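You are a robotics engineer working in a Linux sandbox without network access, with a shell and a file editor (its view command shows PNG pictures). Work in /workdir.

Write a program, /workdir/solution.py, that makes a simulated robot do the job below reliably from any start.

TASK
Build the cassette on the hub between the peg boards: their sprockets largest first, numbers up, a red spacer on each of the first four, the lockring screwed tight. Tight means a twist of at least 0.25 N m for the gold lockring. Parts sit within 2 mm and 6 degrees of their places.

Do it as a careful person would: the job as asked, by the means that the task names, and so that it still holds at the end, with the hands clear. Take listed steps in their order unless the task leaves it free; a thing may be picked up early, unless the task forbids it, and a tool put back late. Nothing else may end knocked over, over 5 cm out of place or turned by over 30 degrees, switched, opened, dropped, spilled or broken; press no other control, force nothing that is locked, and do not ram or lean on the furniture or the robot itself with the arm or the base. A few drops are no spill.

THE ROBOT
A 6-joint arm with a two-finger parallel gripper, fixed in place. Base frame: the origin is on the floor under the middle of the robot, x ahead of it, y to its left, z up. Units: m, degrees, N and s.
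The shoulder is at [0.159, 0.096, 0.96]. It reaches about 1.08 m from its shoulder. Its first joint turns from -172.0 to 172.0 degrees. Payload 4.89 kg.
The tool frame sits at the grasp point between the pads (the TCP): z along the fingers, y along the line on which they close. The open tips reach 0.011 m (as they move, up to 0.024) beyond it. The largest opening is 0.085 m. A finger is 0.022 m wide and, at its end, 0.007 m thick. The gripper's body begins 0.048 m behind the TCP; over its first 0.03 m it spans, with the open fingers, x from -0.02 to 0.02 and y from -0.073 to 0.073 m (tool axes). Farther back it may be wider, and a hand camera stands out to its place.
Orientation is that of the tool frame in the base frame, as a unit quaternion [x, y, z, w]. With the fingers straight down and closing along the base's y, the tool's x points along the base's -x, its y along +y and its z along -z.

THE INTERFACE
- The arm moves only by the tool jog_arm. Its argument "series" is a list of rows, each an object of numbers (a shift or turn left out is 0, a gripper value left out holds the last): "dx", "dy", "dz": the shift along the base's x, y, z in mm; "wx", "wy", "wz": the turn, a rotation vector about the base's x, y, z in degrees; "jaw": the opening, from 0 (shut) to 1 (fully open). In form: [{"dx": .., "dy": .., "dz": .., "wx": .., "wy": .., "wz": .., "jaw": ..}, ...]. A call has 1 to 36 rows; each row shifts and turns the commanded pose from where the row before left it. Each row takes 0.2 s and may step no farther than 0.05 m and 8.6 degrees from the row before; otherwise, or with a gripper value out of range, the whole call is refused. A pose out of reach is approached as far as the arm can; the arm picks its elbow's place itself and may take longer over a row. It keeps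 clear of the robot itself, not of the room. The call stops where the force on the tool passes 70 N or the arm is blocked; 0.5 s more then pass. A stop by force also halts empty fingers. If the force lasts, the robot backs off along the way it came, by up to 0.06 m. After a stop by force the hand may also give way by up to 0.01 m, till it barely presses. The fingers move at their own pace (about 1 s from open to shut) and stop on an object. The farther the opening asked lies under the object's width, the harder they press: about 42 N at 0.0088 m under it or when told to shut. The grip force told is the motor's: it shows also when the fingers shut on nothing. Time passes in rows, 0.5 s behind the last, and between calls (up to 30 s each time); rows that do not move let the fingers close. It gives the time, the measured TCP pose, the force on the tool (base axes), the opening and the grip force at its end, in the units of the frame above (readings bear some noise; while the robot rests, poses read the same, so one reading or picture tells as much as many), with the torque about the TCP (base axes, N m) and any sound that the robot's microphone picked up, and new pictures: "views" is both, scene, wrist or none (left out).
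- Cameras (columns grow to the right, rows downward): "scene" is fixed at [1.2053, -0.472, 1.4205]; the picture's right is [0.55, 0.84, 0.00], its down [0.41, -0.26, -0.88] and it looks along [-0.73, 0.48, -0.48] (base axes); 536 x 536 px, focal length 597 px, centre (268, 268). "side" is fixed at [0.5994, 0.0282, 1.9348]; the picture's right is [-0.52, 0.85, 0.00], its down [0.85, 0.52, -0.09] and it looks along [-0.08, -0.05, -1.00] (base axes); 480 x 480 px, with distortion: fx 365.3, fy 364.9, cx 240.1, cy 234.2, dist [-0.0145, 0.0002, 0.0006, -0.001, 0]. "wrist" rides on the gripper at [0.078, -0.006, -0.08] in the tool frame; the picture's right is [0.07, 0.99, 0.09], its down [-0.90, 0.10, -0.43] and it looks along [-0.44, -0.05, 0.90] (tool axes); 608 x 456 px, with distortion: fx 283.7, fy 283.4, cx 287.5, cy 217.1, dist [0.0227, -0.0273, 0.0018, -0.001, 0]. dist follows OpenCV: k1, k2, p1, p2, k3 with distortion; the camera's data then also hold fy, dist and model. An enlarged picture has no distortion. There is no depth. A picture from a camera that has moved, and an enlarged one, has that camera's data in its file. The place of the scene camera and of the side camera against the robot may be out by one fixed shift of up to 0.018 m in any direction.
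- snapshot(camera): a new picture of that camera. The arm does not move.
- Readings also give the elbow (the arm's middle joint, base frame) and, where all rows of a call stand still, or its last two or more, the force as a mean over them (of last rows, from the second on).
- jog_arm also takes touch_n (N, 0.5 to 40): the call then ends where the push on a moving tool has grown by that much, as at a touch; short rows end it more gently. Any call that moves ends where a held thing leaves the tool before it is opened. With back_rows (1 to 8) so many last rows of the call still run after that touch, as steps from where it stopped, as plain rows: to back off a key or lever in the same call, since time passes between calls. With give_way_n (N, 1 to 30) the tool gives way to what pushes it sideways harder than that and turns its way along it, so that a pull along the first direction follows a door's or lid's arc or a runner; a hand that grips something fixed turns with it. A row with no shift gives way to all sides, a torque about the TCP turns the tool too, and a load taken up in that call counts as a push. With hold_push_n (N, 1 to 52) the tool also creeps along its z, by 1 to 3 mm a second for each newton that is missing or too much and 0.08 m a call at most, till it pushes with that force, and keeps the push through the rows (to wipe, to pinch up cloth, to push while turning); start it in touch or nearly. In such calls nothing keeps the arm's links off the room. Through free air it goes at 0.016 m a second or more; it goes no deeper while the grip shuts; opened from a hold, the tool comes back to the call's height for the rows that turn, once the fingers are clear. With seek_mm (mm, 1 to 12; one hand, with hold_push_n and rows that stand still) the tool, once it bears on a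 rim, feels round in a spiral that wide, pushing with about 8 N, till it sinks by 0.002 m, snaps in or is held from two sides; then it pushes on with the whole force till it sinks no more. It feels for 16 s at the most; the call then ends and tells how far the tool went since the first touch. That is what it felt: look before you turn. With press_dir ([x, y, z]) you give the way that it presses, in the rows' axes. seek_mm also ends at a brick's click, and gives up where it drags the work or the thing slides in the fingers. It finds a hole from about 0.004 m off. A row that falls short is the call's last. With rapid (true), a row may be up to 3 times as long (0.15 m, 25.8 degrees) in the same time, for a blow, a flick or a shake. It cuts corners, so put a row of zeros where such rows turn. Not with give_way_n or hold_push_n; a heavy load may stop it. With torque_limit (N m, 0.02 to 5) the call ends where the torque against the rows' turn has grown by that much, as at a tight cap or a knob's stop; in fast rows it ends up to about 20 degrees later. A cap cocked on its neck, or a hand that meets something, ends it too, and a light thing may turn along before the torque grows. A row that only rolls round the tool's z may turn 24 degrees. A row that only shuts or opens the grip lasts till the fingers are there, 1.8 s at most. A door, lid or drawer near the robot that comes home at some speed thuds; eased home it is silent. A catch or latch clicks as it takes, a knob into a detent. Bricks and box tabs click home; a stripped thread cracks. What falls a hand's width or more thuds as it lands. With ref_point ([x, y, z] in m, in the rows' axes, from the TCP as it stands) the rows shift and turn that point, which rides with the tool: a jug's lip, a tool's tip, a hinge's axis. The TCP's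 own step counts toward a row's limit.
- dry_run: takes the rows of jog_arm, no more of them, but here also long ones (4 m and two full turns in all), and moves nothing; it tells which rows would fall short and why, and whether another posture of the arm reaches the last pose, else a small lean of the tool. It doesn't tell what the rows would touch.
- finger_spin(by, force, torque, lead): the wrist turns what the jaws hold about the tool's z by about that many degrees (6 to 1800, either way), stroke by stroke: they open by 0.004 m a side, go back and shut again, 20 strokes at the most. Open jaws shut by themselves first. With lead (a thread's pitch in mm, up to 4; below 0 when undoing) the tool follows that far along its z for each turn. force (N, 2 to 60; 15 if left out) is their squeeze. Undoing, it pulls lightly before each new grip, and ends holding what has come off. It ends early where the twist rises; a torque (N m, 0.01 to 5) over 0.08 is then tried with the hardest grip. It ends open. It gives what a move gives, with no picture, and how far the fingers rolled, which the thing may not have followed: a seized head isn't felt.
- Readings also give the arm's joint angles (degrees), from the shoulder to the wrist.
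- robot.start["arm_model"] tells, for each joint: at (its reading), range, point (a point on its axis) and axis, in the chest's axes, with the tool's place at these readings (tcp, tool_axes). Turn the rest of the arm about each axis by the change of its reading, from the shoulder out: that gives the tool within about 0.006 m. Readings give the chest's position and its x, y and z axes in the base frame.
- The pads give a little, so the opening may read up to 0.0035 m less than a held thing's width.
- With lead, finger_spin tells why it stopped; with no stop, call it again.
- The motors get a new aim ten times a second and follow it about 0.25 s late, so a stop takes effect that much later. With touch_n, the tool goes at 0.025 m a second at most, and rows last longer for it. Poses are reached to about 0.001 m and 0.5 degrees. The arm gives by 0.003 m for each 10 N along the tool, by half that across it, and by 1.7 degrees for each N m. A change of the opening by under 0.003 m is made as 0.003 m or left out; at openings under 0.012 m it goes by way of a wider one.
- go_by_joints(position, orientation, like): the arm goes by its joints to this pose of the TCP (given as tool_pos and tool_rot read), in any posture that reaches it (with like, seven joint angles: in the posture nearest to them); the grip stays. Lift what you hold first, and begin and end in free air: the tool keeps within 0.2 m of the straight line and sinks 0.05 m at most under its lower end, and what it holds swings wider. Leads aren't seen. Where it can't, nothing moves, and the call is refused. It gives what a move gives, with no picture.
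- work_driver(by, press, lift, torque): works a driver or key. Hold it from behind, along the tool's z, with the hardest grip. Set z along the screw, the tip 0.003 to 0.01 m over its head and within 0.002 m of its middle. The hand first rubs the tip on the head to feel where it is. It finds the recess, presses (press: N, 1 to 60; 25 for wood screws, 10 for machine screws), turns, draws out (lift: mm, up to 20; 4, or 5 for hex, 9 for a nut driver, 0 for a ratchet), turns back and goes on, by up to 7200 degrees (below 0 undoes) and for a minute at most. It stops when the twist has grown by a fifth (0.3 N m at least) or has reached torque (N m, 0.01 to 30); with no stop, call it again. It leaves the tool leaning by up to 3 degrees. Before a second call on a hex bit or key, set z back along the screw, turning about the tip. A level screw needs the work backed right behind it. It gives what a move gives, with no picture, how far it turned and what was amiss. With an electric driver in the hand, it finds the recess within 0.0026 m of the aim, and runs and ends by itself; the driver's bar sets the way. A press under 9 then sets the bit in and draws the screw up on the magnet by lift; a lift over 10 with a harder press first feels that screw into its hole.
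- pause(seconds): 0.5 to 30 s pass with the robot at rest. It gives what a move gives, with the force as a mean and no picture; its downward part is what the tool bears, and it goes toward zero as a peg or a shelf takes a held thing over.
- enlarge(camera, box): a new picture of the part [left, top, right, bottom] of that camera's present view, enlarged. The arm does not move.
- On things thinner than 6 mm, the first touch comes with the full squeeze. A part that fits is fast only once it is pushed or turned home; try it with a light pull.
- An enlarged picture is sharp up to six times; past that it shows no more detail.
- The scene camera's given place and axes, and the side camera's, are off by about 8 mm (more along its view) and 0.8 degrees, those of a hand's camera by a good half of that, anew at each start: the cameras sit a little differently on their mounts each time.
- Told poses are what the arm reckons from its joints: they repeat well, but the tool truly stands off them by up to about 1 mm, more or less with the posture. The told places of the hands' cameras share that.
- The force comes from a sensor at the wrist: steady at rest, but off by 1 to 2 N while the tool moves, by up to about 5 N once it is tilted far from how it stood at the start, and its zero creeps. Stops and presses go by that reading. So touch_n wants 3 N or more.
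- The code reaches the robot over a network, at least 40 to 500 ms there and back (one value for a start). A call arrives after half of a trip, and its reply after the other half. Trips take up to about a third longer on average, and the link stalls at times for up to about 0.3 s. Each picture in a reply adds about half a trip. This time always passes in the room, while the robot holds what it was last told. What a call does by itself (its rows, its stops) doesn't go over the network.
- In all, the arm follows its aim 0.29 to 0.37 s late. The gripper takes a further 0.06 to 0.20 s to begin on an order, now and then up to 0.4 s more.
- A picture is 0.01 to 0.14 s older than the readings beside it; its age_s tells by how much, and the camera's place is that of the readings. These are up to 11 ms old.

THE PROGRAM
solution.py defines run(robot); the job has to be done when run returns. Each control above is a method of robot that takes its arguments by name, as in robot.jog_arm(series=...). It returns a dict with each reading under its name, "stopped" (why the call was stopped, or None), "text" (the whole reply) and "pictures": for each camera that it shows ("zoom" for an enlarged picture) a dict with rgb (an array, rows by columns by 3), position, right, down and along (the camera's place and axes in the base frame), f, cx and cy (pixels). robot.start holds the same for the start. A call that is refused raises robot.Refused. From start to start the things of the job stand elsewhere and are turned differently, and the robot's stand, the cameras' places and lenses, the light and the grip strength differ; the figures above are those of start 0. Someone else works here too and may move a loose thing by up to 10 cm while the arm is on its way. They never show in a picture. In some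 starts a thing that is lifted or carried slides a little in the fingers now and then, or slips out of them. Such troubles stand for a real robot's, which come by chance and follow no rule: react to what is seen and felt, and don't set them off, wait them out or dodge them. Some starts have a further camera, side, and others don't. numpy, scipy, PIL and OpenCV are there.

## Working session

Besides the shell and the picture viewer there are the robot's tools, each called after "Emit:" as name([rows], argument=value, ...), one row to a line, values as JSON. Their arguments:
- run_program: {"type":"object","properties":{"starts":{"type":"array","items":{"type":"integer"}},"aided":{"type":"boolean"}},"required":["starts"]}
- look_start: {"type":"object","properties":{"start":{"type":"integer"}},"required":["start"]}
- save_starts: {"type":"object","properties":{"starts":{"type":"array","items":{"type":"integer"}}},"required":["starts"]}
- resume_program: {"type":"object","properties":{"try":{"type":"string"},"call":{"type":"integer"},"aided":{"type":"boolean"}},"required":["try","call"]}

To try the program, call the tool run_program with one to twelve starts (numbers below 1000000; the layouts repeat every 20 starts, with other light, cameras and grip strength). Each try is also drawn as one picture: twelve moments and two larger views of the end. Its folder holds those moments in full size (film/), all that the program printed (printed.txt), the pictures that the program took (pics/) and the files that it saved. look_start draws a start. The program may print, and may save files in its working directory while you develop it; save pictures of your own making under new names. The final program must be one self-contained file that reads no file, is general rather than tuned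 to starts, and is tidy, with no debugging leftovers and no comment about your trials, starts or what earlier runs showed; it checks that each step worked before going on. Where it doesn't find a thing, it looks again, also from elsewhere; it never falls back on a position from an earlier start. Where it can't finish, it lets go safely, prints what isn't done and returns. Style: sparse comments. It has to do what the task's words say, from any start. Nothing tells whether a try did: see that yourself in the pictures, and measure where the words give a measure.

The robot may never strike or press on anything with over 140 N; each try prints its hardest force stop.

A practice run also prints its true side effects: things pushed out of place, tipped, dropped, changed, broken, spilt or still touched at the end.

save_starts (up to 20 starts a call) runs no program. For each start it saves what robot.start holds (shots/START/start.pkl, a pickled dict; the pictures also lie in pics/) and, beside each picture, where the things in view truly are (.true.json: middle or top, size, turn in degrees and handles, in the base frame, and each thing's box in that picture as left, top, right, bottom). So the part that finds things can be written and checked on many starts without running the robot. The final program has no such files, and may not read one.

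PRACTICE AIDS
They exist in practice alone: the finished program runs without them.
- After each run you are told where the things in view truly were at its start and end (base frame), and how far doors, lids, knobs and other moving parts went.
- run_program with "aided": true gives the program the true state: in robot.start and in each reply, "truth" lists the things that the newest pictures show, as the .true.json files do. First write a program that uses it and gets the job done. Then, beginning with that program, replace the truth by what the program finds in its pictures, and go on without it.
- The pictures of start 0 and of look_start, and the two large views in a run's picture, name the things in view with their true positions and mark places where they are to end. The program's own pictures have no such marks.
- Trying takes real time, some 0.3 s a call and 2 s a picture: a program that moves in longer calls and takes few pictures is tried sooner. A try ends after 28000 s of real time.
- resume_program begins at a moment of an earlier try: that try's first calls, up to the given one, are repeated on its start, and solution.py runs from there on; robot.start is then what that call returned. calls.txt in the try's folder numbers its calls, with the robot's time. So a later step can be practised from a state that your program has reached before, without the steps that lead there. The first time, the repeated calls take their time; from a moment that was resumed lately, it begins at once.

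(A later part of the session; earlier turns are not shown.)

Emit:
run_program(starts=[1,2,3,5,7,9])

```text
start 1: the program ran to its end; ended at 566 s after 261 calls; force stops 0; side effects: none; picture: runs/006_start1/film.png
truly, at the start (base frame, m): twenty-one tooth sprocket middle [0.686, -0.038, 0.928], turned 77.0 degrees; red cassette spacer middle [0.504, -0.632, 0.902], turned 76.0 degrees; nineteen tooth sprocket middle [0.612, -0.64, 0.928], turned 80.0 degrees; red cassette spacer middle [0.557, -0.195, 0.902], turned -86.0 degrees; seventeen tooth sprocket middle [0.63, -0.509, 0.901], turned 103.0 degrees; red cassette spacer middle [0.522, -0.472, 0.902], turned -110.0 degrees; fifteen tooth sprocket middle [0.669, -0.17, 0.901], turned 93.0 degrees; red cassette spacer middle [0.517, -0.544, 0.902], turned -99.0 degrees; thirteen tooth sprocket middle [0.574, -0.032, 0.901], turned -94.0 degrees; eleven tooth sprocket middle [0.566, -0.114, 0.903], turned -94.0 degrees; gold lockring middle [0.516, -0.335, 0.887], turned 176.0 degrees
truly, at the end (base frame, m): twenty-one tooth sprocket middle [0.63, -0.315, 0.958], turned 64.0 degrees; red cassette spacer middle [0.63, -0.315, 0.966], turned 76.0 degrees; nineteen tooth sprocket middle [0.63, -0.315, 0.963], turned 64.0 degrees; red cassette spacer middle [0.63, -0.315, 0.976], turned -86.0 degrees; seventeen tooth sprocket middle [0.63, -0.315, 0.968], turned 105.0 degrees; red cassette spacer middle [0.63, -0.315, 0.96], turned -111.0 degrees; fifteen tooth sprocket middle [0.63, -0.315, 0.974], turned 104.0 degrees; red cassette spacer middle [0.63, -0.315, 0.971], turned -98.0 degrees; thirteen tooth sprocket middle [0.628, -0.316, 0.983], turned -86.0 degrees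; eleven tooth sprocket middle [0.566, -0.114, 0.903], turned -94.0 degrees; gold lockring middle [0.516, -0.335, 0.887], turned 176.0 degrees; greasy cog middle [0.805, -0.272, 0.884], turned 14.0 degrees; greasy chain middle [0.792, -0.402, 0.886], turned -6.0 degrees; peg board middle [0.622, -0.115, 0.905], turned -96.0 degrees; greasy cog middle [0.815, -0.173, 0.884], turned 174.0 degrees; peg board middle [0.568, -0.558, 0.905], turned -96.0 degrees
truly, parts that move: rim gauge arm turns from 0 (shut) to 60 (open) degrees: 60 at the start, 60 to 60 on the way, 60 at the end; spares top drawer slides from 0 (shut) to 420 (open) mm: 0 at the start, 0 to 0 on the way, 0 at the end; hub bearing slides from 0 (shut) to 7 (open) mm: 0 at the start, 0 to 0 on the way, 0 at the end
not done: the 13T sprocket could not be put in its place

start 2: the program ran to its end; ended at 581 s after 270 calls; force stops 0; side effects: none; picture: runs/006_start2/film.png
truly, at the start (base frame, m): twenty-one tooth sprocket middle [0.723, -0.432, 0.918], turned 78.0 degrees; red cassette spacer middle [0.563, 0.055, 0.893], turned -80.0 degrees; nineteen tooth sprocket middle [0.688, 0.092, 0.918], turned -97.0 degrees; red cassette spacer middle [0.541, -0.018, 0.893], turned 99.0 degrees; seventeen tooth sprocket middle [0.692, -0.308, 0.892], turned -92.0 degrees; red cassette spacer middle [0.586, -0.305, 0.893], turned -91.0 degrees; fifteen tooth sprocket middle [0.644, -0.025, 0.892], turned 116.0 degrees; red cassette spacer middle [0.619, -0.453, 0.893], turned -96.0 degrees; thirteen tooth sprocket middle [0.59, 0.13, 0.892], turned -101.0 degrees; eleven tooth sprocket middle [0.606, -0.38, 0.894], turned 115.0 degrees; gold lockring middle [0.573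, -0.144, 0.879], turned 152.0 degrees
truly, at the end (base frame, m): twenty-one tooth sprocket middle [0.674, -0.186, 0.946], turned 80.0 degrees; red cassette spacer middle [0.674, -0.186, 0.954], turned -80.0 degrees; nineteen tooth sprocket middle [0.674, -0.186, 0.951], turned -80.0 degrees; red cassette spacer middle [0.674, -0.186, 0.959], turned 100.0 degrees; seventeen tooth sprocket middle [0.674, -0.186, 0.956], turned -80.0 degrees; red cassette spacer middle [0.674, -0.186, 0.949], turned -92.0 degrees; fifteen tooth sprocket middle [0.674, -0.186, 0.961], turned 120.0 degrees; red cassette spacer middle [0.674, -0.186, 0.964], turned -96.0 degrees; thirteen tooth sprocket middle [0.674, -0.186, 0.966], turned -80.0 degrees; eleven tooth sprocket middle [0.674, -0.187, 0.97], turned 120.0 degrees; gold lockring middle [0.674, -0.186, 0.974], turned 151.0 degrees; greasy cog middle [0.831, -0.098, 0.876], turned -150.0 degrees; greasy chain middle [0.853, -0.226, 0.878], turned 10.0 degrees; peg board middle [0.655, -0.372, 0.896], turned -77.0 degrees; greasy cog middle [0.814, 0.0, 0.876], turned -170.0 degrees; peg board middle [0.615, 0.043, 0.896], turned -109.0 degrees
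truly, parts that move: rim gauge arm turns from 0 (shut) to 60 (open) degrees: 60 at the start, 60 to 60 on the way, 60 at the end; spares top drawer slides from 0 (shut) to 420 (open) mm: 0 at the start, 0 to 0 on the way, 0 at the end
The cassette is built and its lockring is tight.

start 3: the program ran to its end; ended at 333 s after 103 calls; force stops 0; side effects: none; picture: runs/006_start3/film.png
truly, at the start (base frame, m): twenty-one tooth sprocket middle [0.558, 0.053, 0.928], turned 102.0 degrees; red cassette spacer middle [0.441, -0.035, 0.901], turned -85.0 degrees; nineteen tooth sprocket middle [0.557, -0.586, 0.928], turned -102.0 degrees; red cassette spacer middle [0.443, -0.107, 0.901], turned -97.0 degrees; seventeen tooth sprocket middle [0.551, -0.085, 0.9], turned -63.0 degrees; red cassette spacer middle [0.455, -0.62, 0.901], turned -65.0 degrees; fifteen tooth sprocket middle [0.521, -0.458, 0.9], turned -81.0 degrees; red cassette spacer middle [0.428, -0.534, 0.901], turned -90.0 degrees; thirteen tooth sprocket middle [0.445, 0.05, 0.9], turned -81.0 degrees; eleven tooth sprocket middle [0.408, -0.454, 0.902], turned 111.0 degrees; gold lockring middle [0.465, -0.36, 0.886], turned -108.0 degrees; rim gauge arm middle [0.747, 0.027, 1.016], turned to 60.0 degrees (shut 0.0, open 60.0); bare wheel middle [0.882, 0.115, 1.217], turned to -0.0 degrees (shut 0.0, open 360.0); peg board middle [0.498, -0.027, 0.905], turned -91.0 degrees; greasy cog middle [0.696, -0.12, 0.883], turned 179.0 degrees
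truly, at the end (base frame, m): twenty-one tooth sprocket middle [0.583, -0.267, 0.895], turned 24.0 degrees; red cassette spacer middle [0.445, -0.031, 0.901], turned -86.0 degrees; nineteen tooth sprocket middle [0.557, -0.586, 0.928], turned -102.0 degrees; red cassette spacer middle [0.446, -0.103, 0.901], turned -98.0 degrees; seventeen tooth sprocket middle [0.554, -0.083, 0.9], turned -64.0 degrees; red cassette spacer middle [0.455, -0.62, 0.901], turned -65.0 degrees; fifteen tooth sprocket middle [0.521, -0.458, 0.9], turned -81.0 degrees; red cassette spacer middle [0.428, -0.534, 0.901], turned -90.0 degrees; thirteen tooth sprocket middle [0.451, 0.054, 0.9], turned -82.0 degrees; eleven tooth sprocket middle [0.408, -0.454, 0.902], turned 111.0 degrees; gold lockring middle [0.465, -0.36, 0.886], turned -108.0 degrees; greasy cog middle [0.693, -0.22, 0.883], turned -161.0 degrees; greasy chain middle [0.727, -0.368, 0.885], turned 160.0 degrees; greasy cog middle [0.696, -0.12, 0.883], turned 179.0 degrees; peg board middle [0.503, -0.024, 0.905], turned -92.0 degrees; peg board middle [0.485, -0.525, 0.905], turned -75.0 degrees
truly, parts that move: rim gauge arm turns from 0 (shut) to 60 (open) degrees: 60 at the start, 60 to 60 on the way, 60 at the end; bare wheel turns from 0 (shut) to 360 (open) degrees: -0 at the start, -0 to -0 on the way, -0 at the end; rim gauge feeler slides from 0 (shut) to 6 (open) mm: -0 at the start, -0 to -0 on the way, -0 at the end; ultrasonic bath start key slides from 0 (shut) to 3 (open) mm: -0 at the start, -0 to -0 on the way, -0 at the end
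not done: the 21T sprocket could not be put in its place

start 5: the program ran to its end; ended at 41 s after 26 calls; force stops 0; side effects: none; picture: runs/006_start5/film.png
truly, at the start (base frame, m): twenty-one tooth sprocket middle [0.797, -0.444, 0.937], turned -89.0 degrees; red cassette spacer middle [0.627, 0.004, 0.912], turned 90.0 degrees; nineteen tooth sprocket middle [0.718, 0.161, 0.937], turned -112.0 degrees; red cassette spacer middle [0.694, -0.424, 0.912], turned -81.0 degrees; seventeen tooth sprocket middle [0.73, 0.037, 0.911], turned -98.0 degrees; red cassette spacer middle [0.714, -0.269, 0.912], turned -113.0 degrees; fifteen tooth sprocket middle [0.818, -0.314, 0.911], turned 108.0 degrees; red cassette spacer middle [0.708, -0.344, 0.912], turned -87.0 degrees; thirteen tooth sprocket middle [0.618, 0.154, 0.911], turned -89.0 degrees; eleven tooth sprocket middle [0.625, 0.079, 0.913], turned -93.0 degrees; gold lockring middle [0.659, -0.111, 0.898], turned 110.0 degrees
truly, at the end (base frame, m): twenty-one tooth sprocket middle [0.797, -0.444, 0.937], turned -89.0 degrees; red cassette spacer middle [0.627, 0.004, 0.912], turned 90.0 degrees; nineteen tooth sprocket middle [0.718, 0.161, 0.937], turned -112.0 degrees; red cassette spacer middle [0.694, -0.424, 0.912], turned -81.0 degrees; seventeen tooth sprocket middle [0.73, 0.037, 0.911], turned -98.0 degrees; red cassette spacer middle [0.714, -0.269, 0.912], turned -113.0 degrees; fifteen tooth sprocket middle [0.818, -0.314, 0.911], turned 108.0 degrees; red cassette spacer middle [0.708, -0.344, 0.912], turned -87.0 degrees; thirteen tooth sprocket middle [0.618, 0.154, 0.911], turned -89.0 degrees; eleven tooth sprocket middle [0.625, 0.079, 0.913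], turned -93.0 degrees; gold lockring middle [0.659, -0.111, 0.898], turned 110.0 degrees; greasy chain middle [0.914, -0.16, 0.897], turned -171.0 degrees; bare chain middle [0.941, -0.327, 0.897], turned -101.0 degrees; peg board middle [0.756, -0.358, 0.915], turned -98.0 degrees; greasy cog middle [0.893, -0.031, 0.895], turned -151.0 degrees; water jug middle [1.101, -0.204, 0.954], turned 29.0 degrees
truly, parts that move: rim gauge arm turns from 0 (shut) to 60 (open) degrees: 60 at the start, 60 to 60 on the way, 60 at the end
not done: a pose was out of reach

start 7: the program ran to its end; ended at 312 s after 108 calls; force stops 0; side effects: dirty cog2 was pushed out of place; picture: runs/006_start7/film.png
truly, at the start (base frame, m): twenty-one tooth sprocket middle [0.667, -0.322, 0.92], turned 118.0 degrees; red cassette spacer middle [0.453, 0.127, 0.893], turned -87.0 degrees; nineteen tooth sprocket middle [0.52, 0.253, 0.92], turned 93.0 degrees; red cassette spacer middle [0.49, 0.053, 0.893], turned -65.0 degrees; seventeen tooth sprocket middle [0.625, -0.2, 0.893], turned -49.0 degrees; red cassette spacer middle [0.515, -0.203, 0.893], turned 96.0 degrees; fifteen tooth sprocket middle [0.571, 0.13, 0.893], turned -59.0 degrees; red cassette spacer middle [0.536, -0.278, 0.893], turned 101.0 degrees; thirteen tooth sprocket middle [0.42, 0.207, 0.893], turned 128.0 degrees; eleven tooth sprocket middle [0.562, -0.356, 0.894], turned -68.0 degrees; gold lockring middle [0.46, -0.075, 0.879], turned 119.0 degrees; rim gauge arm middle [0.694, 0.305, 1.009], turned to 60.0 degrees (shut 0.0, open 60.0); peg board middle [0.504, 0.156, 0.897], turned -64.0 degrees; bare wheel middle [0.801, 0.425, 1.21], turned to -0.0 degrees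 (shut 0.0, open 360.0)
truly, at the end (base frame, m): twenty-one tooth sprocket middle [0.724, -0.301, 0.907], turned -147.0 degrees; red cassette spacer middle [0.453, 0.127, 0.893], turned -87.0 degrees; nineteen tooth sprocket middle [0.52, 0.253, 0.92], turned 93.0 degrees; red cassette spacer middle [0.49, 0.053, 0.893], turned -65.0 degrees; seventeen tooth sprocket middle [0.64, -0.196, 0.893], turned -41.0 degrees; red cassette spacer middle [0.531, -0.213, 0.893], turned 104.0 degrees; fifteen tooth sprocket middle [0.571, 0.13, 0.893], turned -59.0 degrees; red cassette spacer middle [0.565, -0.285, 0.893], turned 109.0 degrees; thirteen tooth sprocket middle [0.42, 0.207, 0.893], turned 128.0 degrees; eleven tooth sprocket middle [0.602, -0.36, 0.894], turned -59.0 degrees; gold lockring middle [0.46, -0.075, 0.879], turned 119.0 degrees; greasy cog middle [0.554, -0.047, 0.982], turned -137.0 degrees; greasy chain middle [0.736, -0.075, 0.878], turned -166.0 degrees; peg board middle [0.504, 0.156, 0.897], turned -64.0 degrees; greasy cog middle [0.682, 0.149, 0.876], turned -166.0 degrees; peg board middle [0.62, -0.267, 0.897], turned -64.0 degrees
truly, parts that move: rim gauge arm turns from 0 (shut) to 60 (open) degrees: 60 at the start, 60 to 60 on the way, 60 at the end; bare wheel turns from 0 (shut) to 360 (open) degrees: -0 at the start, -0 to -0 on the way, -0 at the end; hub bearing slides from 0 (shut) to 7 (open) mm: 0 at the start, 0 to 0 on the way, 0 at the end; ultrasonic bath start key slides from 0 (shut) to 3 (open) mm: -0 at the start, -0 to -0 on the way, -0 at the end
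not done: the 21T sprocket could not be put in its place

start 9: the program ran to its end; ended at 571 s after 245 calls; force stops 0; side effects: none; picture: runs/006_start9/film.png
truly, at the start (base frame, m): twenty-one tooth sprocket middle [0.658, -0.13, 0.939], turned -102.0 degrees; red cassette spacer middle [0.534, -0.19, 0.912], turned -102.0 degrees; nineteen tooth sprocket middle [0.552, -0.676, 0.939], turned -110.0 degrees; red cassette spacer middle [0.517, -0.268, 0.912], turned -102.0 degrees; seventeen tooth sprocket middle [0.63, -0.261, 0.912], turned -102.0 degrees; red cassette spacer middle [0.505, -0.486, 0.912], turned -110.0 degrees; fifteen tooth sprocket middle [0.597, -0.55, 0.912], turned -110.0 degrees; red cassette spacer middle [0.478, -0.56, 0.912], turned -110.0 degrees; thirteen tooth sprocket middle [0.551, -0.108, 0.912], turned -102.0 degrees; eleven tooth sprocket middle [0.45, -0.64, 0.913], turned -110.0 degrees; gold lockring middle [0.503, -0.369, 0.898], turned -76.0 degrees; peg board middle [0.588, -0.196, 0.916], turned -102.0 degrees; rim gauge arm middle [0.85, -0.114, 1.027], turned to 60.0 degrees (shut 0.0, open 60.0)
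truly, at the end (base frame, m): twenty-one tooth sprocket middle [0.593, -0.391, 0.969], turned -98.0 degrees; red cassette spacer middle [0.594, -0.39, 0.983], turned -102.0 degrees; nineteen tooth sprocket middle [0.593, -0.39, 0.974], turned -98.0 degrees; red cassette spacer middle [0.593, -0.391, 0.988], turned -100.0 degrees; seventeen tooth sprocket middle [0.593, -0.391, 0.98], turned -98.0 degrees; red cassette spacer middle [0.593, -0.391, 0.972], turned -109.0 degrees; fifteen tooth sprocket middle [0.593, -0.391, 0.985], turned -98.0 degrees; red cassette spacer middle [0.593, -0.391, 0.977], turned -109.0 degrees; thirteen tooth sprocket middle [0.593, -0.391, 0.991], turned -98.0 degrees; eleven tooth sprocket middle [0.593, -0.39, 0.994], turned -98.0 degrees; gold lockring middle [0.593, -0.391, 0.999], turned 155.0 degrees; greasy cog middle [0.77, -0.354, 0.895], turned 12.0 degrees; greasy chain middle [0.752, -0.483, 0.896], turned 172.0 degrees; peg board middle [0.588, -0.196, 0.916], turned -102.0 degrees; peg board middle [0.528, -0.583, 0.916], turned -110.0 degrees; greasy cog middle [0.783, -0.255, 0.895], turned 172.0 degrees
truly, parts that move: rim gauge arm turns from 0 (shut) to 60 (open) degrees: 60 at the start, 60 to 60 on the way, 60 at the end; spares top drawer slides from 0 (shut) to 420 (open) mm: 56.7 at the start, 56.7 to 56.7 on the way, 56.7 at the end
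The cassette is built and its lockring is tight.
```

```bash
cd /workdir && ls && cat mk.sh && cat src/a_vision.py
```

```text
base.py
cal.pkl
mk.sh
mont.py
pics
runs
shots
solution.py
src
start0
t1.py
t2.py
t3.py
tr.py
v0.py
view
cat src/a_vision.py src/b_arm.py src/c_job.py src/dev.py $@ > solution.py; python3 -c "import solution"
"""Builds a six-speed cassette on its hub. Lengths are in mm, angles in degrees."""
import cv2
import numpy as np
from numpy.linalg import inv, norm
from scipy.optimize import least_squares
from scipy.spatial.transform import Rotation

TEETH = (21, 19, 17, 15, 13, 11)
SPACERS = 4
SPLINE_PITCH = 40.0

# Nominal sizes; their common scale is measured on the hub.
HUB_HEIGHT, HUB_RADIUS, HUB_BORE, HUB_SEAT = 106.0, 15.3, 12.5, 28.3
FLANGE_RADIUS, FLANGE_DEPTH = 28.1, 38.2
SPLINE_RADIUS, SPLINE_HALF_WIDTH = 16.7, 2.4
PLATE, GAP = 2.0, 3.2


# ---------------------------------------------------------------- geometry

def frame(place=(0, 0, 0), turn=(0, 0, 0)):
    pose = np.eye(4)
    pose[:3, :3] = Rotation.from_rotvec(turn, degrees=True).as_matrix()
    pose[:3, 3] = place
    return pose


def spin(angle, place=(0, 0, 0)):
    return frame(place, (0, 0, angle))


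def raised(pose, height):
    return frame((0, 0, height)) @ pose


def put(pose, points):
    return np.asarray(points) @ pose[:3, :3].T + pose[:3, 3]


def turn_between(start, end):
    return Rotation.from_matrix(end[:3, :3] @ start[:3, :3].T).as_rotvec(degrees=True)


def yaw_of(pose):
    return np.degrees(np.arctan2(pose[1, 0] - pose[0, 1], pose[0, 0] + pose[1, 1]))


def tilt_of(pose):
    return np.degrees(np.arccos(np.clip(pose[2, 2], -1, 1)))


def wrap(angle, period):
    return (angle + period / 2) % period - period / 2


def polar(radius, angle, z=0.0):
    angle = np.radians(angle)
    return np.stack(np.broadcast_arrays(radius * np.cos(angle), radius * np.sin(angle), z), -1)


def circle(radius, z=0.0, count=90):
    """An outline: rows of a point and its tangent."""
    angles = np.arange(count) * 360 / count + 0.7
    return np.hstack([polar(radius, angles, z), polar(1, angles + 90)])


def toothed(count, half_profile):
    """An outline that repeats a mirrored profile of (share of the pitch, radius)."""
    profile = sorted(set(half_profile) | {(-share, radius) for share, radius in half_profile})
    corners = np.array([polar(radius, (k + share) * 360 / count)
                        for k in range(count) for share, radius in profile])
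    rows = []
    for corner, side in zip(corners, np.roll(corners, -1, 0) - corners):
        pieces = max(2, round(norm(side) / 1.4))
        rows += [np.r_[corner + side * (k + 0.8) / (pieces + 0.6), side / norm(side)] for k in range(pieces)]
    return np.array(rows)


def scaled(outline, scale):
    return outline * [scale, scale, scale, 1, 1, 1]


def moved(pose, outline):
    return np.hstack([put(pose, outline[:, :3]), outline[:, 3:] @ pose[:3, :3].T])


class Part:
    """A ring-shaped part. Its frame lies in the middle of its top face, x through a lug."""

    def __init__(self, kind, scale, teeth=0):
        self.kind, self.teeth = kind, teeth
        self.name = f"{teeth}T sprocket" if teeth else kind
        if kind == "sprocket":
            radius = 1.965 * teeth + 1.92
            rim = toothed(teeth, [(0, radius - 4.25), (0.16, radius - 3.58), (0.415, radius)])
            bore = toothed(9, [(0, 15.78), (0.22, 15.82), (0.252, 17.22), (0.42, 17.22)])
            height, band = PLATE + GAP * (teeth == TEETH[-1]), PLATE
            face = (17.2 + radius - 4.25) / 2
        elif kind == "spacer":
            radius, height, band, face = 20.87, GAP, GAP, 19.0
            rim, bore = circle(radius), circle(17.2)
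        else:
            radius, height, band, face = 19.55, 17.7, 10.2, 14.0
            rim, bore = circle(radius), circle(8.6, count=60)
        self.rim, self.bore = scaled(rim, scale), scaled(bore, scale)
        self.outline = np.vstack([self.rim, self.bore])
        self.clear = {"sprocket": 0.66, "spacer": 0.72, "lockring": 0.58}[kind]
        self.face = circle(face * scale)[:, :3]
        self.radius, self.height, self.band = radius * scale, height * scale, band * scale


# ------------------------------------------------------------------ vision

def camera_pose(picture):
    pose = frame(np.asarray(picture["position"]) * 1000)
    axes = np.column_stack([picture["right"], picture["down"], picture["along"]])
    pose[:3, :3] = Rotation.from_matrix(axes).as_matrix()
    return pose


class View:
    """An undistorted picture; `fix` corrects the told pose of its camera."""

    def __init__(self, picture, fix):
        self.image = cv2.GaussianBlur(np.asarray(picture["rgb"], np.float32), (0, 0), 0.8)
        self.size = np.array(self.image.shape[1::-1])
        self.focal = picture["f"]
        self.centre = np.array([picture["cx"], picture["cy"]]) - 0.5
        self.told = camera_pose(picture)
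        self.pose = self.told @ fix

    @property
    def eye(self):
        return self.pose[:3, 3]

    def pixels(self, points):
        local = put(inv(self.pose), points)
        return self.centre + self.focal * local[..., :2] / np.maximum(local[..., 2:], 1.0)

    def inside(self, pixels, margin=0):
        return ((pixels >= margin) & (pixels <= self.size - 1 - margin)).all(-1)

    def colours(self, pixels, image=None):
        image = self.image if image is None else image
        pixels = np.clip(pixels, -1, 5000).astype(np.float32)
        return cv2.remap(image, pixels, None, cv2.INTER_LINEAR, borderMode=cv2.BORDER_REPLICATE)

    def flatten(self, plane, half, step):
        """A square of a plane seen straight on: its colours, its points and which are in view."""
        ticks = np.arange(-half, half + step / 2, step)
        points = put(plane, np.dstack([*np.meshgrid(ticks, ticks), np.zeros((len(ticks),) * 2)]))
        pixels = self.pixels(points)
        blur = 0.4 * step * self.focal / norm(plane[:3, 3] - self.eye)
        return self.colours(pixels, cv2.GaussianBlur(self.image, (0, 0), blur)), points, self.inside(pixels)

    def edges(self, outline, reach):
        """The best edge across each point of an outline: pixels, normals and weights."""
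        pixels = self.pixels(outline[:, :3])
        along = self.pixels(outline[:, :3] + 0.1 * outline[:, 3:]) - pixels
        along /= norm(along, axis=1, keepdims=True) + 1e-9
        normals = along[:, ::-1] * [1, -1]
        steps = np.arange(-reach - 2, reach + 3)
        line = pixels[:, None] + steps[:, None] * normals[:, None]
        profile = sum(self.colours(line + k * along[:, None]) for k in (-1.5, 0, 1.5)) / 3
        slope = norm(profile[:, 2:] - profile[:, :-2], axis=2) / 2
        before, here, after = slope[:, :-2], slope[:, 1:-1], slope[:, 2:]
        contrast = (here / (norm(profile[:, 2:-2], axis=2) + 40)) ** 2
        strength = np.where((here >= before) & (here > after), contrast / (contrast + 0.025 ** 2), 0)
        peak = 0.5 * (before - after) / np.minimum(before - 2 * here + after, -1e-6)
        shift = steps[2:-2] + np.clip(peak, -0.5, 0.5)
        best = np.arange(len(outline)), (strength * np.exp(-0.5 * (shift / reach) ** 2)).argmax(1)
        return pixels + shift[best][:, None] * normals, normals, strength[best] * self.inside(pixels, reach + 3)

    def misses(self, points, edges):
        pixels, normals, _ = edges
        return ((self.pixels(points) - pixels) * normals).sum(1)

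    def support(self, outline, slack=1.2):
        """The share of an outline that lies on edges."""
        edges = self.edges(outline, 2)
        return np.mean(edges[2] * np.exp(-(self.misses(outline[:, :3], edges) / slack) ** 2))


def hues(colours):
    """How blue and how red colours are, whatever their brightness."""
    red, green, blue = np.moveaxis(np.log(colours + 8), -1, 0)
    return blue - red, red + blue - 2 * green


def edge_field(image):
    """Edge directions as doubled angles, so that either contrast counts alike."""
    logs = np.log(image + 12)
    slope = (cv2.Sobel(logs, -1, 1, 0) + 1j * cv2.Sobel(logs, -1, 0, 1)) / 8
    return (slope ** 2).sum(2) / ((abs(slope) ** 2).sum(2) + 0.07 ** 2)


def match(view, plane, half, step, outline, sizes=(1.0,), turns=(0.0,), count=1):
    """Rough (score, pose) pairs of a flat outline that lies parallel to a plane."""
    extent = norm(outline[:, :2], axis=1).max() * max(sizes)
    image, points, seen = view.flatten(plane, half + extent, step)
    field = edge_field(image) * seen
    border = int(extent / step) + 2
    best = np.full(seen.shape, -1.0)
    choice = np.zeros(seen.shape + (2,))
    for size in sizes:
        for turn in turns:
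            shape = moved(spin(turn), scaled(outline, size))
            kernel = np.zeros((2 * border + 1,) * 2, np.complex64)
            cells = np.round(shape[:, 1::-1] / step).astype(int) + border
            np.add.at(kernel, tuple(cells.T), -(shape[:, 3] + 1j * shape[:, 4]) ** 2 / len(shape))
            score = sum(cv2.filter2D(np.ascontiguousarray(half_of(field)), -1, half_of(kernel),
                                     borderType=cv2.BORDER_CONSTANT) for half_of in (np.real, np.imag))
            choice[score > best] = size, turn
            best = np.maximum(best, score)
    found = []
    for _ in range(count):
        cell = np.unravel_index(best.argmax(), best.shape)
        size, turn = choice[cell]
        pose = plane @ spin(turn)
        pose[:3, 3] = view.eye + (points[cell] - view.eye) / size
        found.append((best[cell], pose))
        best[norm(points - points[cell], axis=2) < extent / 2] = -1
    return found


def match_part(view, part, plane, half, step, sizes, count=1):
    turns = np.arange(8) * 45 / part.teeth if part.teeth else (0.0,)
    return match(view, plane, half, step, part.rim if part.teeth else part.outline, sizes, turns, count)


def refine(view, outline, pose, reaches, stiffness=0.05):
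    """Pulls an outline onto the picture's edges; `stiffness` resists tilting it."""
    for reach in reaches:
        edges = view.edges(moved(pose, outline), reach)

        def errors(x):
            misses = view.misses(put(pose @ frame(x[:3], x[3:]), outline[:, :3]), edges)
            return np.r_[misses * edges[2], 0.05 * x, np.tile(stiffness * x[3:5], 10)]

        x = least_squares(errors, np.zeros(6), loss="cauchy", f_scale=reach / 4, max_nfev=12).x
        pose = pose @ frame(x[:3], x[3:])
    return pose


def fit_part(view, part, pose):
    """How well the picture bears out a part near a rough pose, and its exact pose."""
    pose = refine(view, part.rim if part.teeth else part.outline, pose, (8, 5, 3), 0.2)
    if part.teeth:
        turned = [pose @ spin(k * 360 / part.teeth) for k in range(part.teeth // np.gcd(part.teeth, 9))]
        pose = max(turned, key=lambda option: view.support(moved(option, part.bore), 2.0))
    pose = refine(view, part.outline, pose, (3, 2, 2))
    return view.support(moved(pose, part.outline)), pose


def best_of(options):
    return max(options, key=lambda option: option[0])


def tilts(*angles):
    """Tilts by these angles in all directions."""
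    return [frame(turn=polar(angle, way)) for angle in angles
            for way in np.linspace(0, 360, max(1, round(angle / 2)), endpoint=False)]


def locate(view, part, guess, half):
    """Like fit_part, for a part that may be some way off the guess and tilted against it."""
    best = fit_part(view, part, guess)
    for leans, sizes in ((tilts(0), np.arange(0.91, 1.1, 0.015)), (tilts(12, 24, 36), np.arange(0.91, 1.1, 0.03))):
        if best[0] > part.clear:
            break
        rough = [match_part(view, part, guess @ lean, half, 0.6, sizes)[0] for lean in leans]
        rough.sort(key=lambda option: -option[0])
        best = best_of([best] + [fit_part(view, part, pose) for _, pose in rough[:4]])
    return best


def colour_fits(view, part, pose):
    """Whether the face has the part's colour, judged against the wood around it."""
    face = np.median(view.colours(view.pixels(put(pose, part.face))[None])[0], axis=0)
    sample = view.image[::8, ::8].reshape(-1, 3)
    wood = np.median(sample[sample[:, 0] - sample[:, 2] >= np.median(sample[:, 0] - sample[:, 2])], axis=0)
    blue, red = np.subtract(hues(face), hues(wood))
    if part.kind == "spacer":
        return red > 0.3
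    if part.kind == "lockring":
        return red < -0.12
    return blue > 0.15 and face[2] > 0.3 * wood[2]


def hub_top(scale):
    return scaled(np.vstack([circle(HUB_BORE), circle(HUB_RADIUS)]), scale)


def blue_spots(view, plane, half):
    """Middles of the hub-sized blue patches on a plane."""
    step = 2.0
    image, points, seen = view.flatten(plane, half, step)
    blue = hues(image)[0]
    mask = ((blue > max(np.median(blue[seen]) + 0.9, 0.0)) & seen).astype(np.uint8)
    count, labels, stats, _ = cv2.connectedComponentsWithStats(cv2.morphologyEx(mask, cv2.MORPH_CLOSE, np.ones((5, 5))))
    return [points[labels == k].mean(0) for k in range(1, count)
            if stats[k, 4] * step ** 2 > 500 and 35 < stats[k, 2:4].max() * step < 150]


def hub_pixel(view, guess):
    score, pose = match(view, frame(guess), 25, 0.4, hub_top(1), np.arange(0.82, 1.21, 0.02))[0]
    return view.pixels(pose[:3, 3])


def triangulate_hub(views, guess):
    pixels = [hub_pixel(view, guess) for view in views]
    return least_squares(lambda x: np.ravel([view.pixels(x) for view in views]) - np.ravel(pixels), guess).x


def calibrate(views, guess):
    """Finds the hub's top, the parts' scale and the camera's true seat from views of the hub."""
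    rough = [hub_pixel(view, guess) for view in views]
    outline = np.vstack([hub_top(1), circle(FLANGE_RADIUS, -FLANGE_DEPTH, 24)])

    def apply(x):
        for view in views:
            view.pose = view.told @ frame(x[:3], x[3:6])
        return [x[:3] / 4, x[3:6] / 0.5]

    def centre_errors(x):
        return np.concatenate(apply(x) + [view.pixels(x[6:9]) - pixel for view, pixel in zip(views, rough)])

    def shape(x, lines=outline):
        return moved(frame(x[6:9]), scaled(lines, x[9] / 100))

    x = least_squares(centre_errors, np.r_[np.zeros(6), guess], loss="soft_l1").x
    apply(x)
    options = [np.r_[x, percent] for percent in np.arange(90, 110, 0.5)]
    x = max(options, key=lambda option: sum(view.support(shape(option), 2.5) for view in views))
    for reach in (6, 4, 3, 2):
        found = [view.edges(shape(x), reach) for view in views]

        def edge_errors(y):
            points = shape(y)[:, :3]
            return np.concatenate(apply(y) + [view.misses(points, e) * e[2] for view, e in zip(views, found)])

        x = least_squares(edge_errors, x, loss="cauchy", max_nfev=20).x
        apply(x)
    support = np.median([view.support(shape(x, hub_top(1))) for view in views])
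    return support, frame(x[:3], x[3:6]), x[6:9], x[9] / 100


def spline_angle(views, top, scale):
    """The direction of one spline, from the upright edges on the freehub's side."""
    angles = np.arange(0, 360, 0.25)
    depths = np.arange(-25, -5, 0.25)[:, None] * scale
    total = np.zeros(len(angles))
    for view in views:
        towards = view.eye - top
        if norm(towards[:2]) < 0.4 * towards[2]:
            continue
        facing = wrap(angles - np.degrees(np.arctan2(towards[1], towards[0])), 360)
        for radius, is_foot in ((np.hypot(SPLINE_RADIUS, SPLINE_HALF_WIDTH), False), (HUB_RADIUS, True)):
            shade = np.log(view.colours(view.pixels(top + polar(radius * scale, angles, depths))).mean((0, 2)) + 5)
            slope = np.sqrt(abs(np.roll(shade, 2) - np.roll(shade, -2)))
            offset = round(np.degrees(np.arcsin(SPLINE_HALF_WIDTH / radius)) * 4)
            for side in (-1, 1):
                shown = np.clip((65 - abs(facing)) / 20, 0, 1)
                if is_foot:
                    shown = shown * np.clip(-side * facing / 20, 0, 1)
                total += shown * (np.roll(slope, -side * offset) - slope[abs(facing) < 60].mean())
    return angles[total.reshape(9, -1).sum(0).argmax()]


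def fit_on_hub(view, part, seat, hub):
    """Like fit_part, for a part on the splines, where the hub hides some of it."""
    def shown(pose):
        points = put(pose, part.outline[:, :3])
        rays = (view.eye - points) * (np.maximum(hub[2, 3] - points[:, 2:], 0) / (view.eye[2] - points[:, 2:]))
        passes = [norm((points + share * rays - hub[:3, 3])[:, :2], axis=1) for share in (0.25, 0.5, 0.75, 1)]
        return part.outline[np.min(passes, axis=0) >= np.minimum(17, norm(part.outline[:, :2], axis=1) - 0.3)]

    turns = yaw_of(hub) + SPLINE_PITCH * np.arange(9 if part.teeth else 1)
    options = [raised(seat, lift) @ spin(turn) for lift in np.arange(-0.8, 4.1, 0.4) for turn in turns]
    pose = max(options, key=lambda option: view.support(moved(option, shown(option)), 2.5))
    outline = shown(pose)
    pose = refine(view, outline, pose, (4, 3, 2), 0.5)
    return view.support(moved(pose, outline)), pose
```

```bash
cd /workdir && cat src/b_arm.py && cat src/dev.py
```

```text
# --------------------------------------------------------------------- arm

OPENING = 85.1
DOWN = frame(turn=(0, 180, 0))


class Trouble(Exception):
    """A step did not work out."""


def tip_reach(opening):
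    """How far the fingertips stand out beyond the TCP."""
    return 11 + np.sqrt(57.15 ** 2 - (opening / 2 - 5) ** 2) - 43.1


def upright(place, yaw):
    return spin(yaw, place) @ DOWN


def heading(tool):
    return yaw_of(tool @ DOWN)


class Arm:
    def __init__(self, robot):
        self.robot = robot
        self.read(robot.start)
        self.lens = robot.snapshot(camera="wrist")["pictures"]["wrist"]
        self.aim = self.pose.copy()
        self.mount = inv(self.pose) @ camera_pose(self.lens)
        self.fix = np.eye(4)

    def read(self, reply):
        self.reply = reply
        self.pose = frame(np.multiply(reply["tool_pos"], 1000), Rotation.from_quat(reply["tool_rot"]).as_rotvec(degrees=True))
        self.force = np.array(reply.get("mean force", reply["contact_force"]))
        self.opening = reply["grip_width"] * 1000

    def move(self, *poses, step=22.0, rest=1, **options):
        """Goes straight from pose to pose; tells whether it got to the last."""
        rows, aims = [], [self.aim]
        for pose in poses:
            start = aims[-1]
            shift, turn = pose[:3, 3] - start[:3, 3], turn_between(start, pose)
            count = int(np.ceil(max(norm(shift) / step, norm(turn) / 7.5, 1)))
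            for k in range(1, count + 1):
                rows.append(dict(zip(("dx", "dy", "dz", "wx", "wy", "wz"), (np.r_[shift, turn] / count).tolist())))
                aims.append(frame(start[:3, 3] + shift * k / count, turn * k / count) @ frame(-start[:3, 3]) @ start)
        rows += [{"dx": 0.0}] * rest
        aims += aims[-1:] * rest
        for first in range(0, len(rows), 36):
            self.read(self.robot.jog_arm(series=rows[first:first + 36], **options))
            self.aim = aims[min(first + 36, len(rows))].copy()
            lag = self.pose[:3, 3] - self.aim[:3, 3]
            if self.reply["stopped"] or norm(lag) > 3 + 0.35 * norm(self.force) or norm(turn_between(self.pose, self.aim)) > 3:
                self.aim = self.pose.copy()
                return False
        if rest and norm(self.force) < 2.5:
            self.aim[:3, 3] += 0.2 * lag
        return True

    def go(self, *poses, **options):
        if not self.move(*poses, **options):
            raise Trouble(self.reply["stopped"] or "a pose was out of reach")

    def settle(self, pose):
        """Goes to a pose as exactly as the arm's steps allow."""
        self.go(pose, step=4, rest=2)
        for _ in range(3):
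            if norm(self.pose[:2, 3] - pose[:2, 3]) < 0.6 and abs(self.pose[2, 3] - pose[2, 3]) < 0.7:
                break
            self.aim[:3, 3] += 0.5 * (self.pose[:3, 3] - self.aim[:3, 3])
            self.go(pose, rest=2)
        self.aim[:3, 3] = pose[:3, 3]

    def grip(self, opening):
        self.read(self.robot.jog_arm(series=[{"jaw": float(np.clip(opening / OPENING, 0, 1))}, {"dx": 0.0}]))
        if self.reply["stopped"]:
            self.aim = self.pose.copy()

    def look(self, target=None, radius=0.0):
        """The hand camera's picture, enlarged round a point if one is given."""
        size = np.array(self.lens["rgb"].shape[1::-1])
        middle, half = size / 2, size / 2 - [8, 6]
        if target is not None:
            local = put(inv(self.pose @ self.mount @ self.fix), target + circle(radius)[:, :3])
            pixels = [self.lens["cx"], self.lens["cy"]] + self.lens["f"] * local[:, :2] / np.maximum(local[:, 2:], 20)
            half = half * np.clip((np.ptp(pixels, axis=0) / 2 / half).max(), 0.17, 1)
            middle = np.clip((pixels.min(0) + pixels.max(0)) / 2, half, size - half)
        box = np.round(np.r_[middle - half, middle + half]).astype(int).tolist()
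        view = View(self.robot.enlarge(camera="wrist", box=box)["pictures"]["zoom"], self.fix)
        self.pose = view.told @ inv(self.mount)
        return view


import pickle as _pickle, traceback as _tb
_LOG = []
_VIEWS = []
np.set_printoptions(precision=2, suppress=True, linewidth=200, legacy='1.25')
def log(*a):
    _LOG.append(' '.join(f'{x:.2f}' if isinstance(x, (float, np.floating)) else str(x) for x in a))
_look = Arm.look
def _look2(self, target=None, radius=0.0):
    v = _look(self, target, radius)
    _VIEWS.append((len(_LOG), target, self.fix, self.pose))
    log(f'   #view {len(_VIEWS) - 1} t={self.reply["time_s"]}')
    return v
Arm.look = _look2
_read = Arm.read
def _read2(self, reply):
    _read(self, reply)
    extra = [l for l in reply['text'].split('\n') if l.split(':')[0] not in ('time_s', 'tool_pos', 'tool_rot', 'contact_force', 'mean force', 'torque', 'grip_width', 'grasp_force', 'joint angles', 'elbow', 'chest position', 'chest axes', 'fingers rolled', 'strokes') and not l.startswith('joints allow')]
    if extra: log('   NOTE', reply['time_s'], ' | '.join(extra)[:200])
Arm.read = _read2
_run = run
def run(robot):
    try:
        _run(robot)
    except Exception:
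        log('CRASH', _tb.format_exc())
        raise
    finally:
        open('log.txt', 'w').write('\n'.join(_LOG) + '\n')
        _pickle.dump(_VIEWS, open('views.pkl', 'wb'))
```

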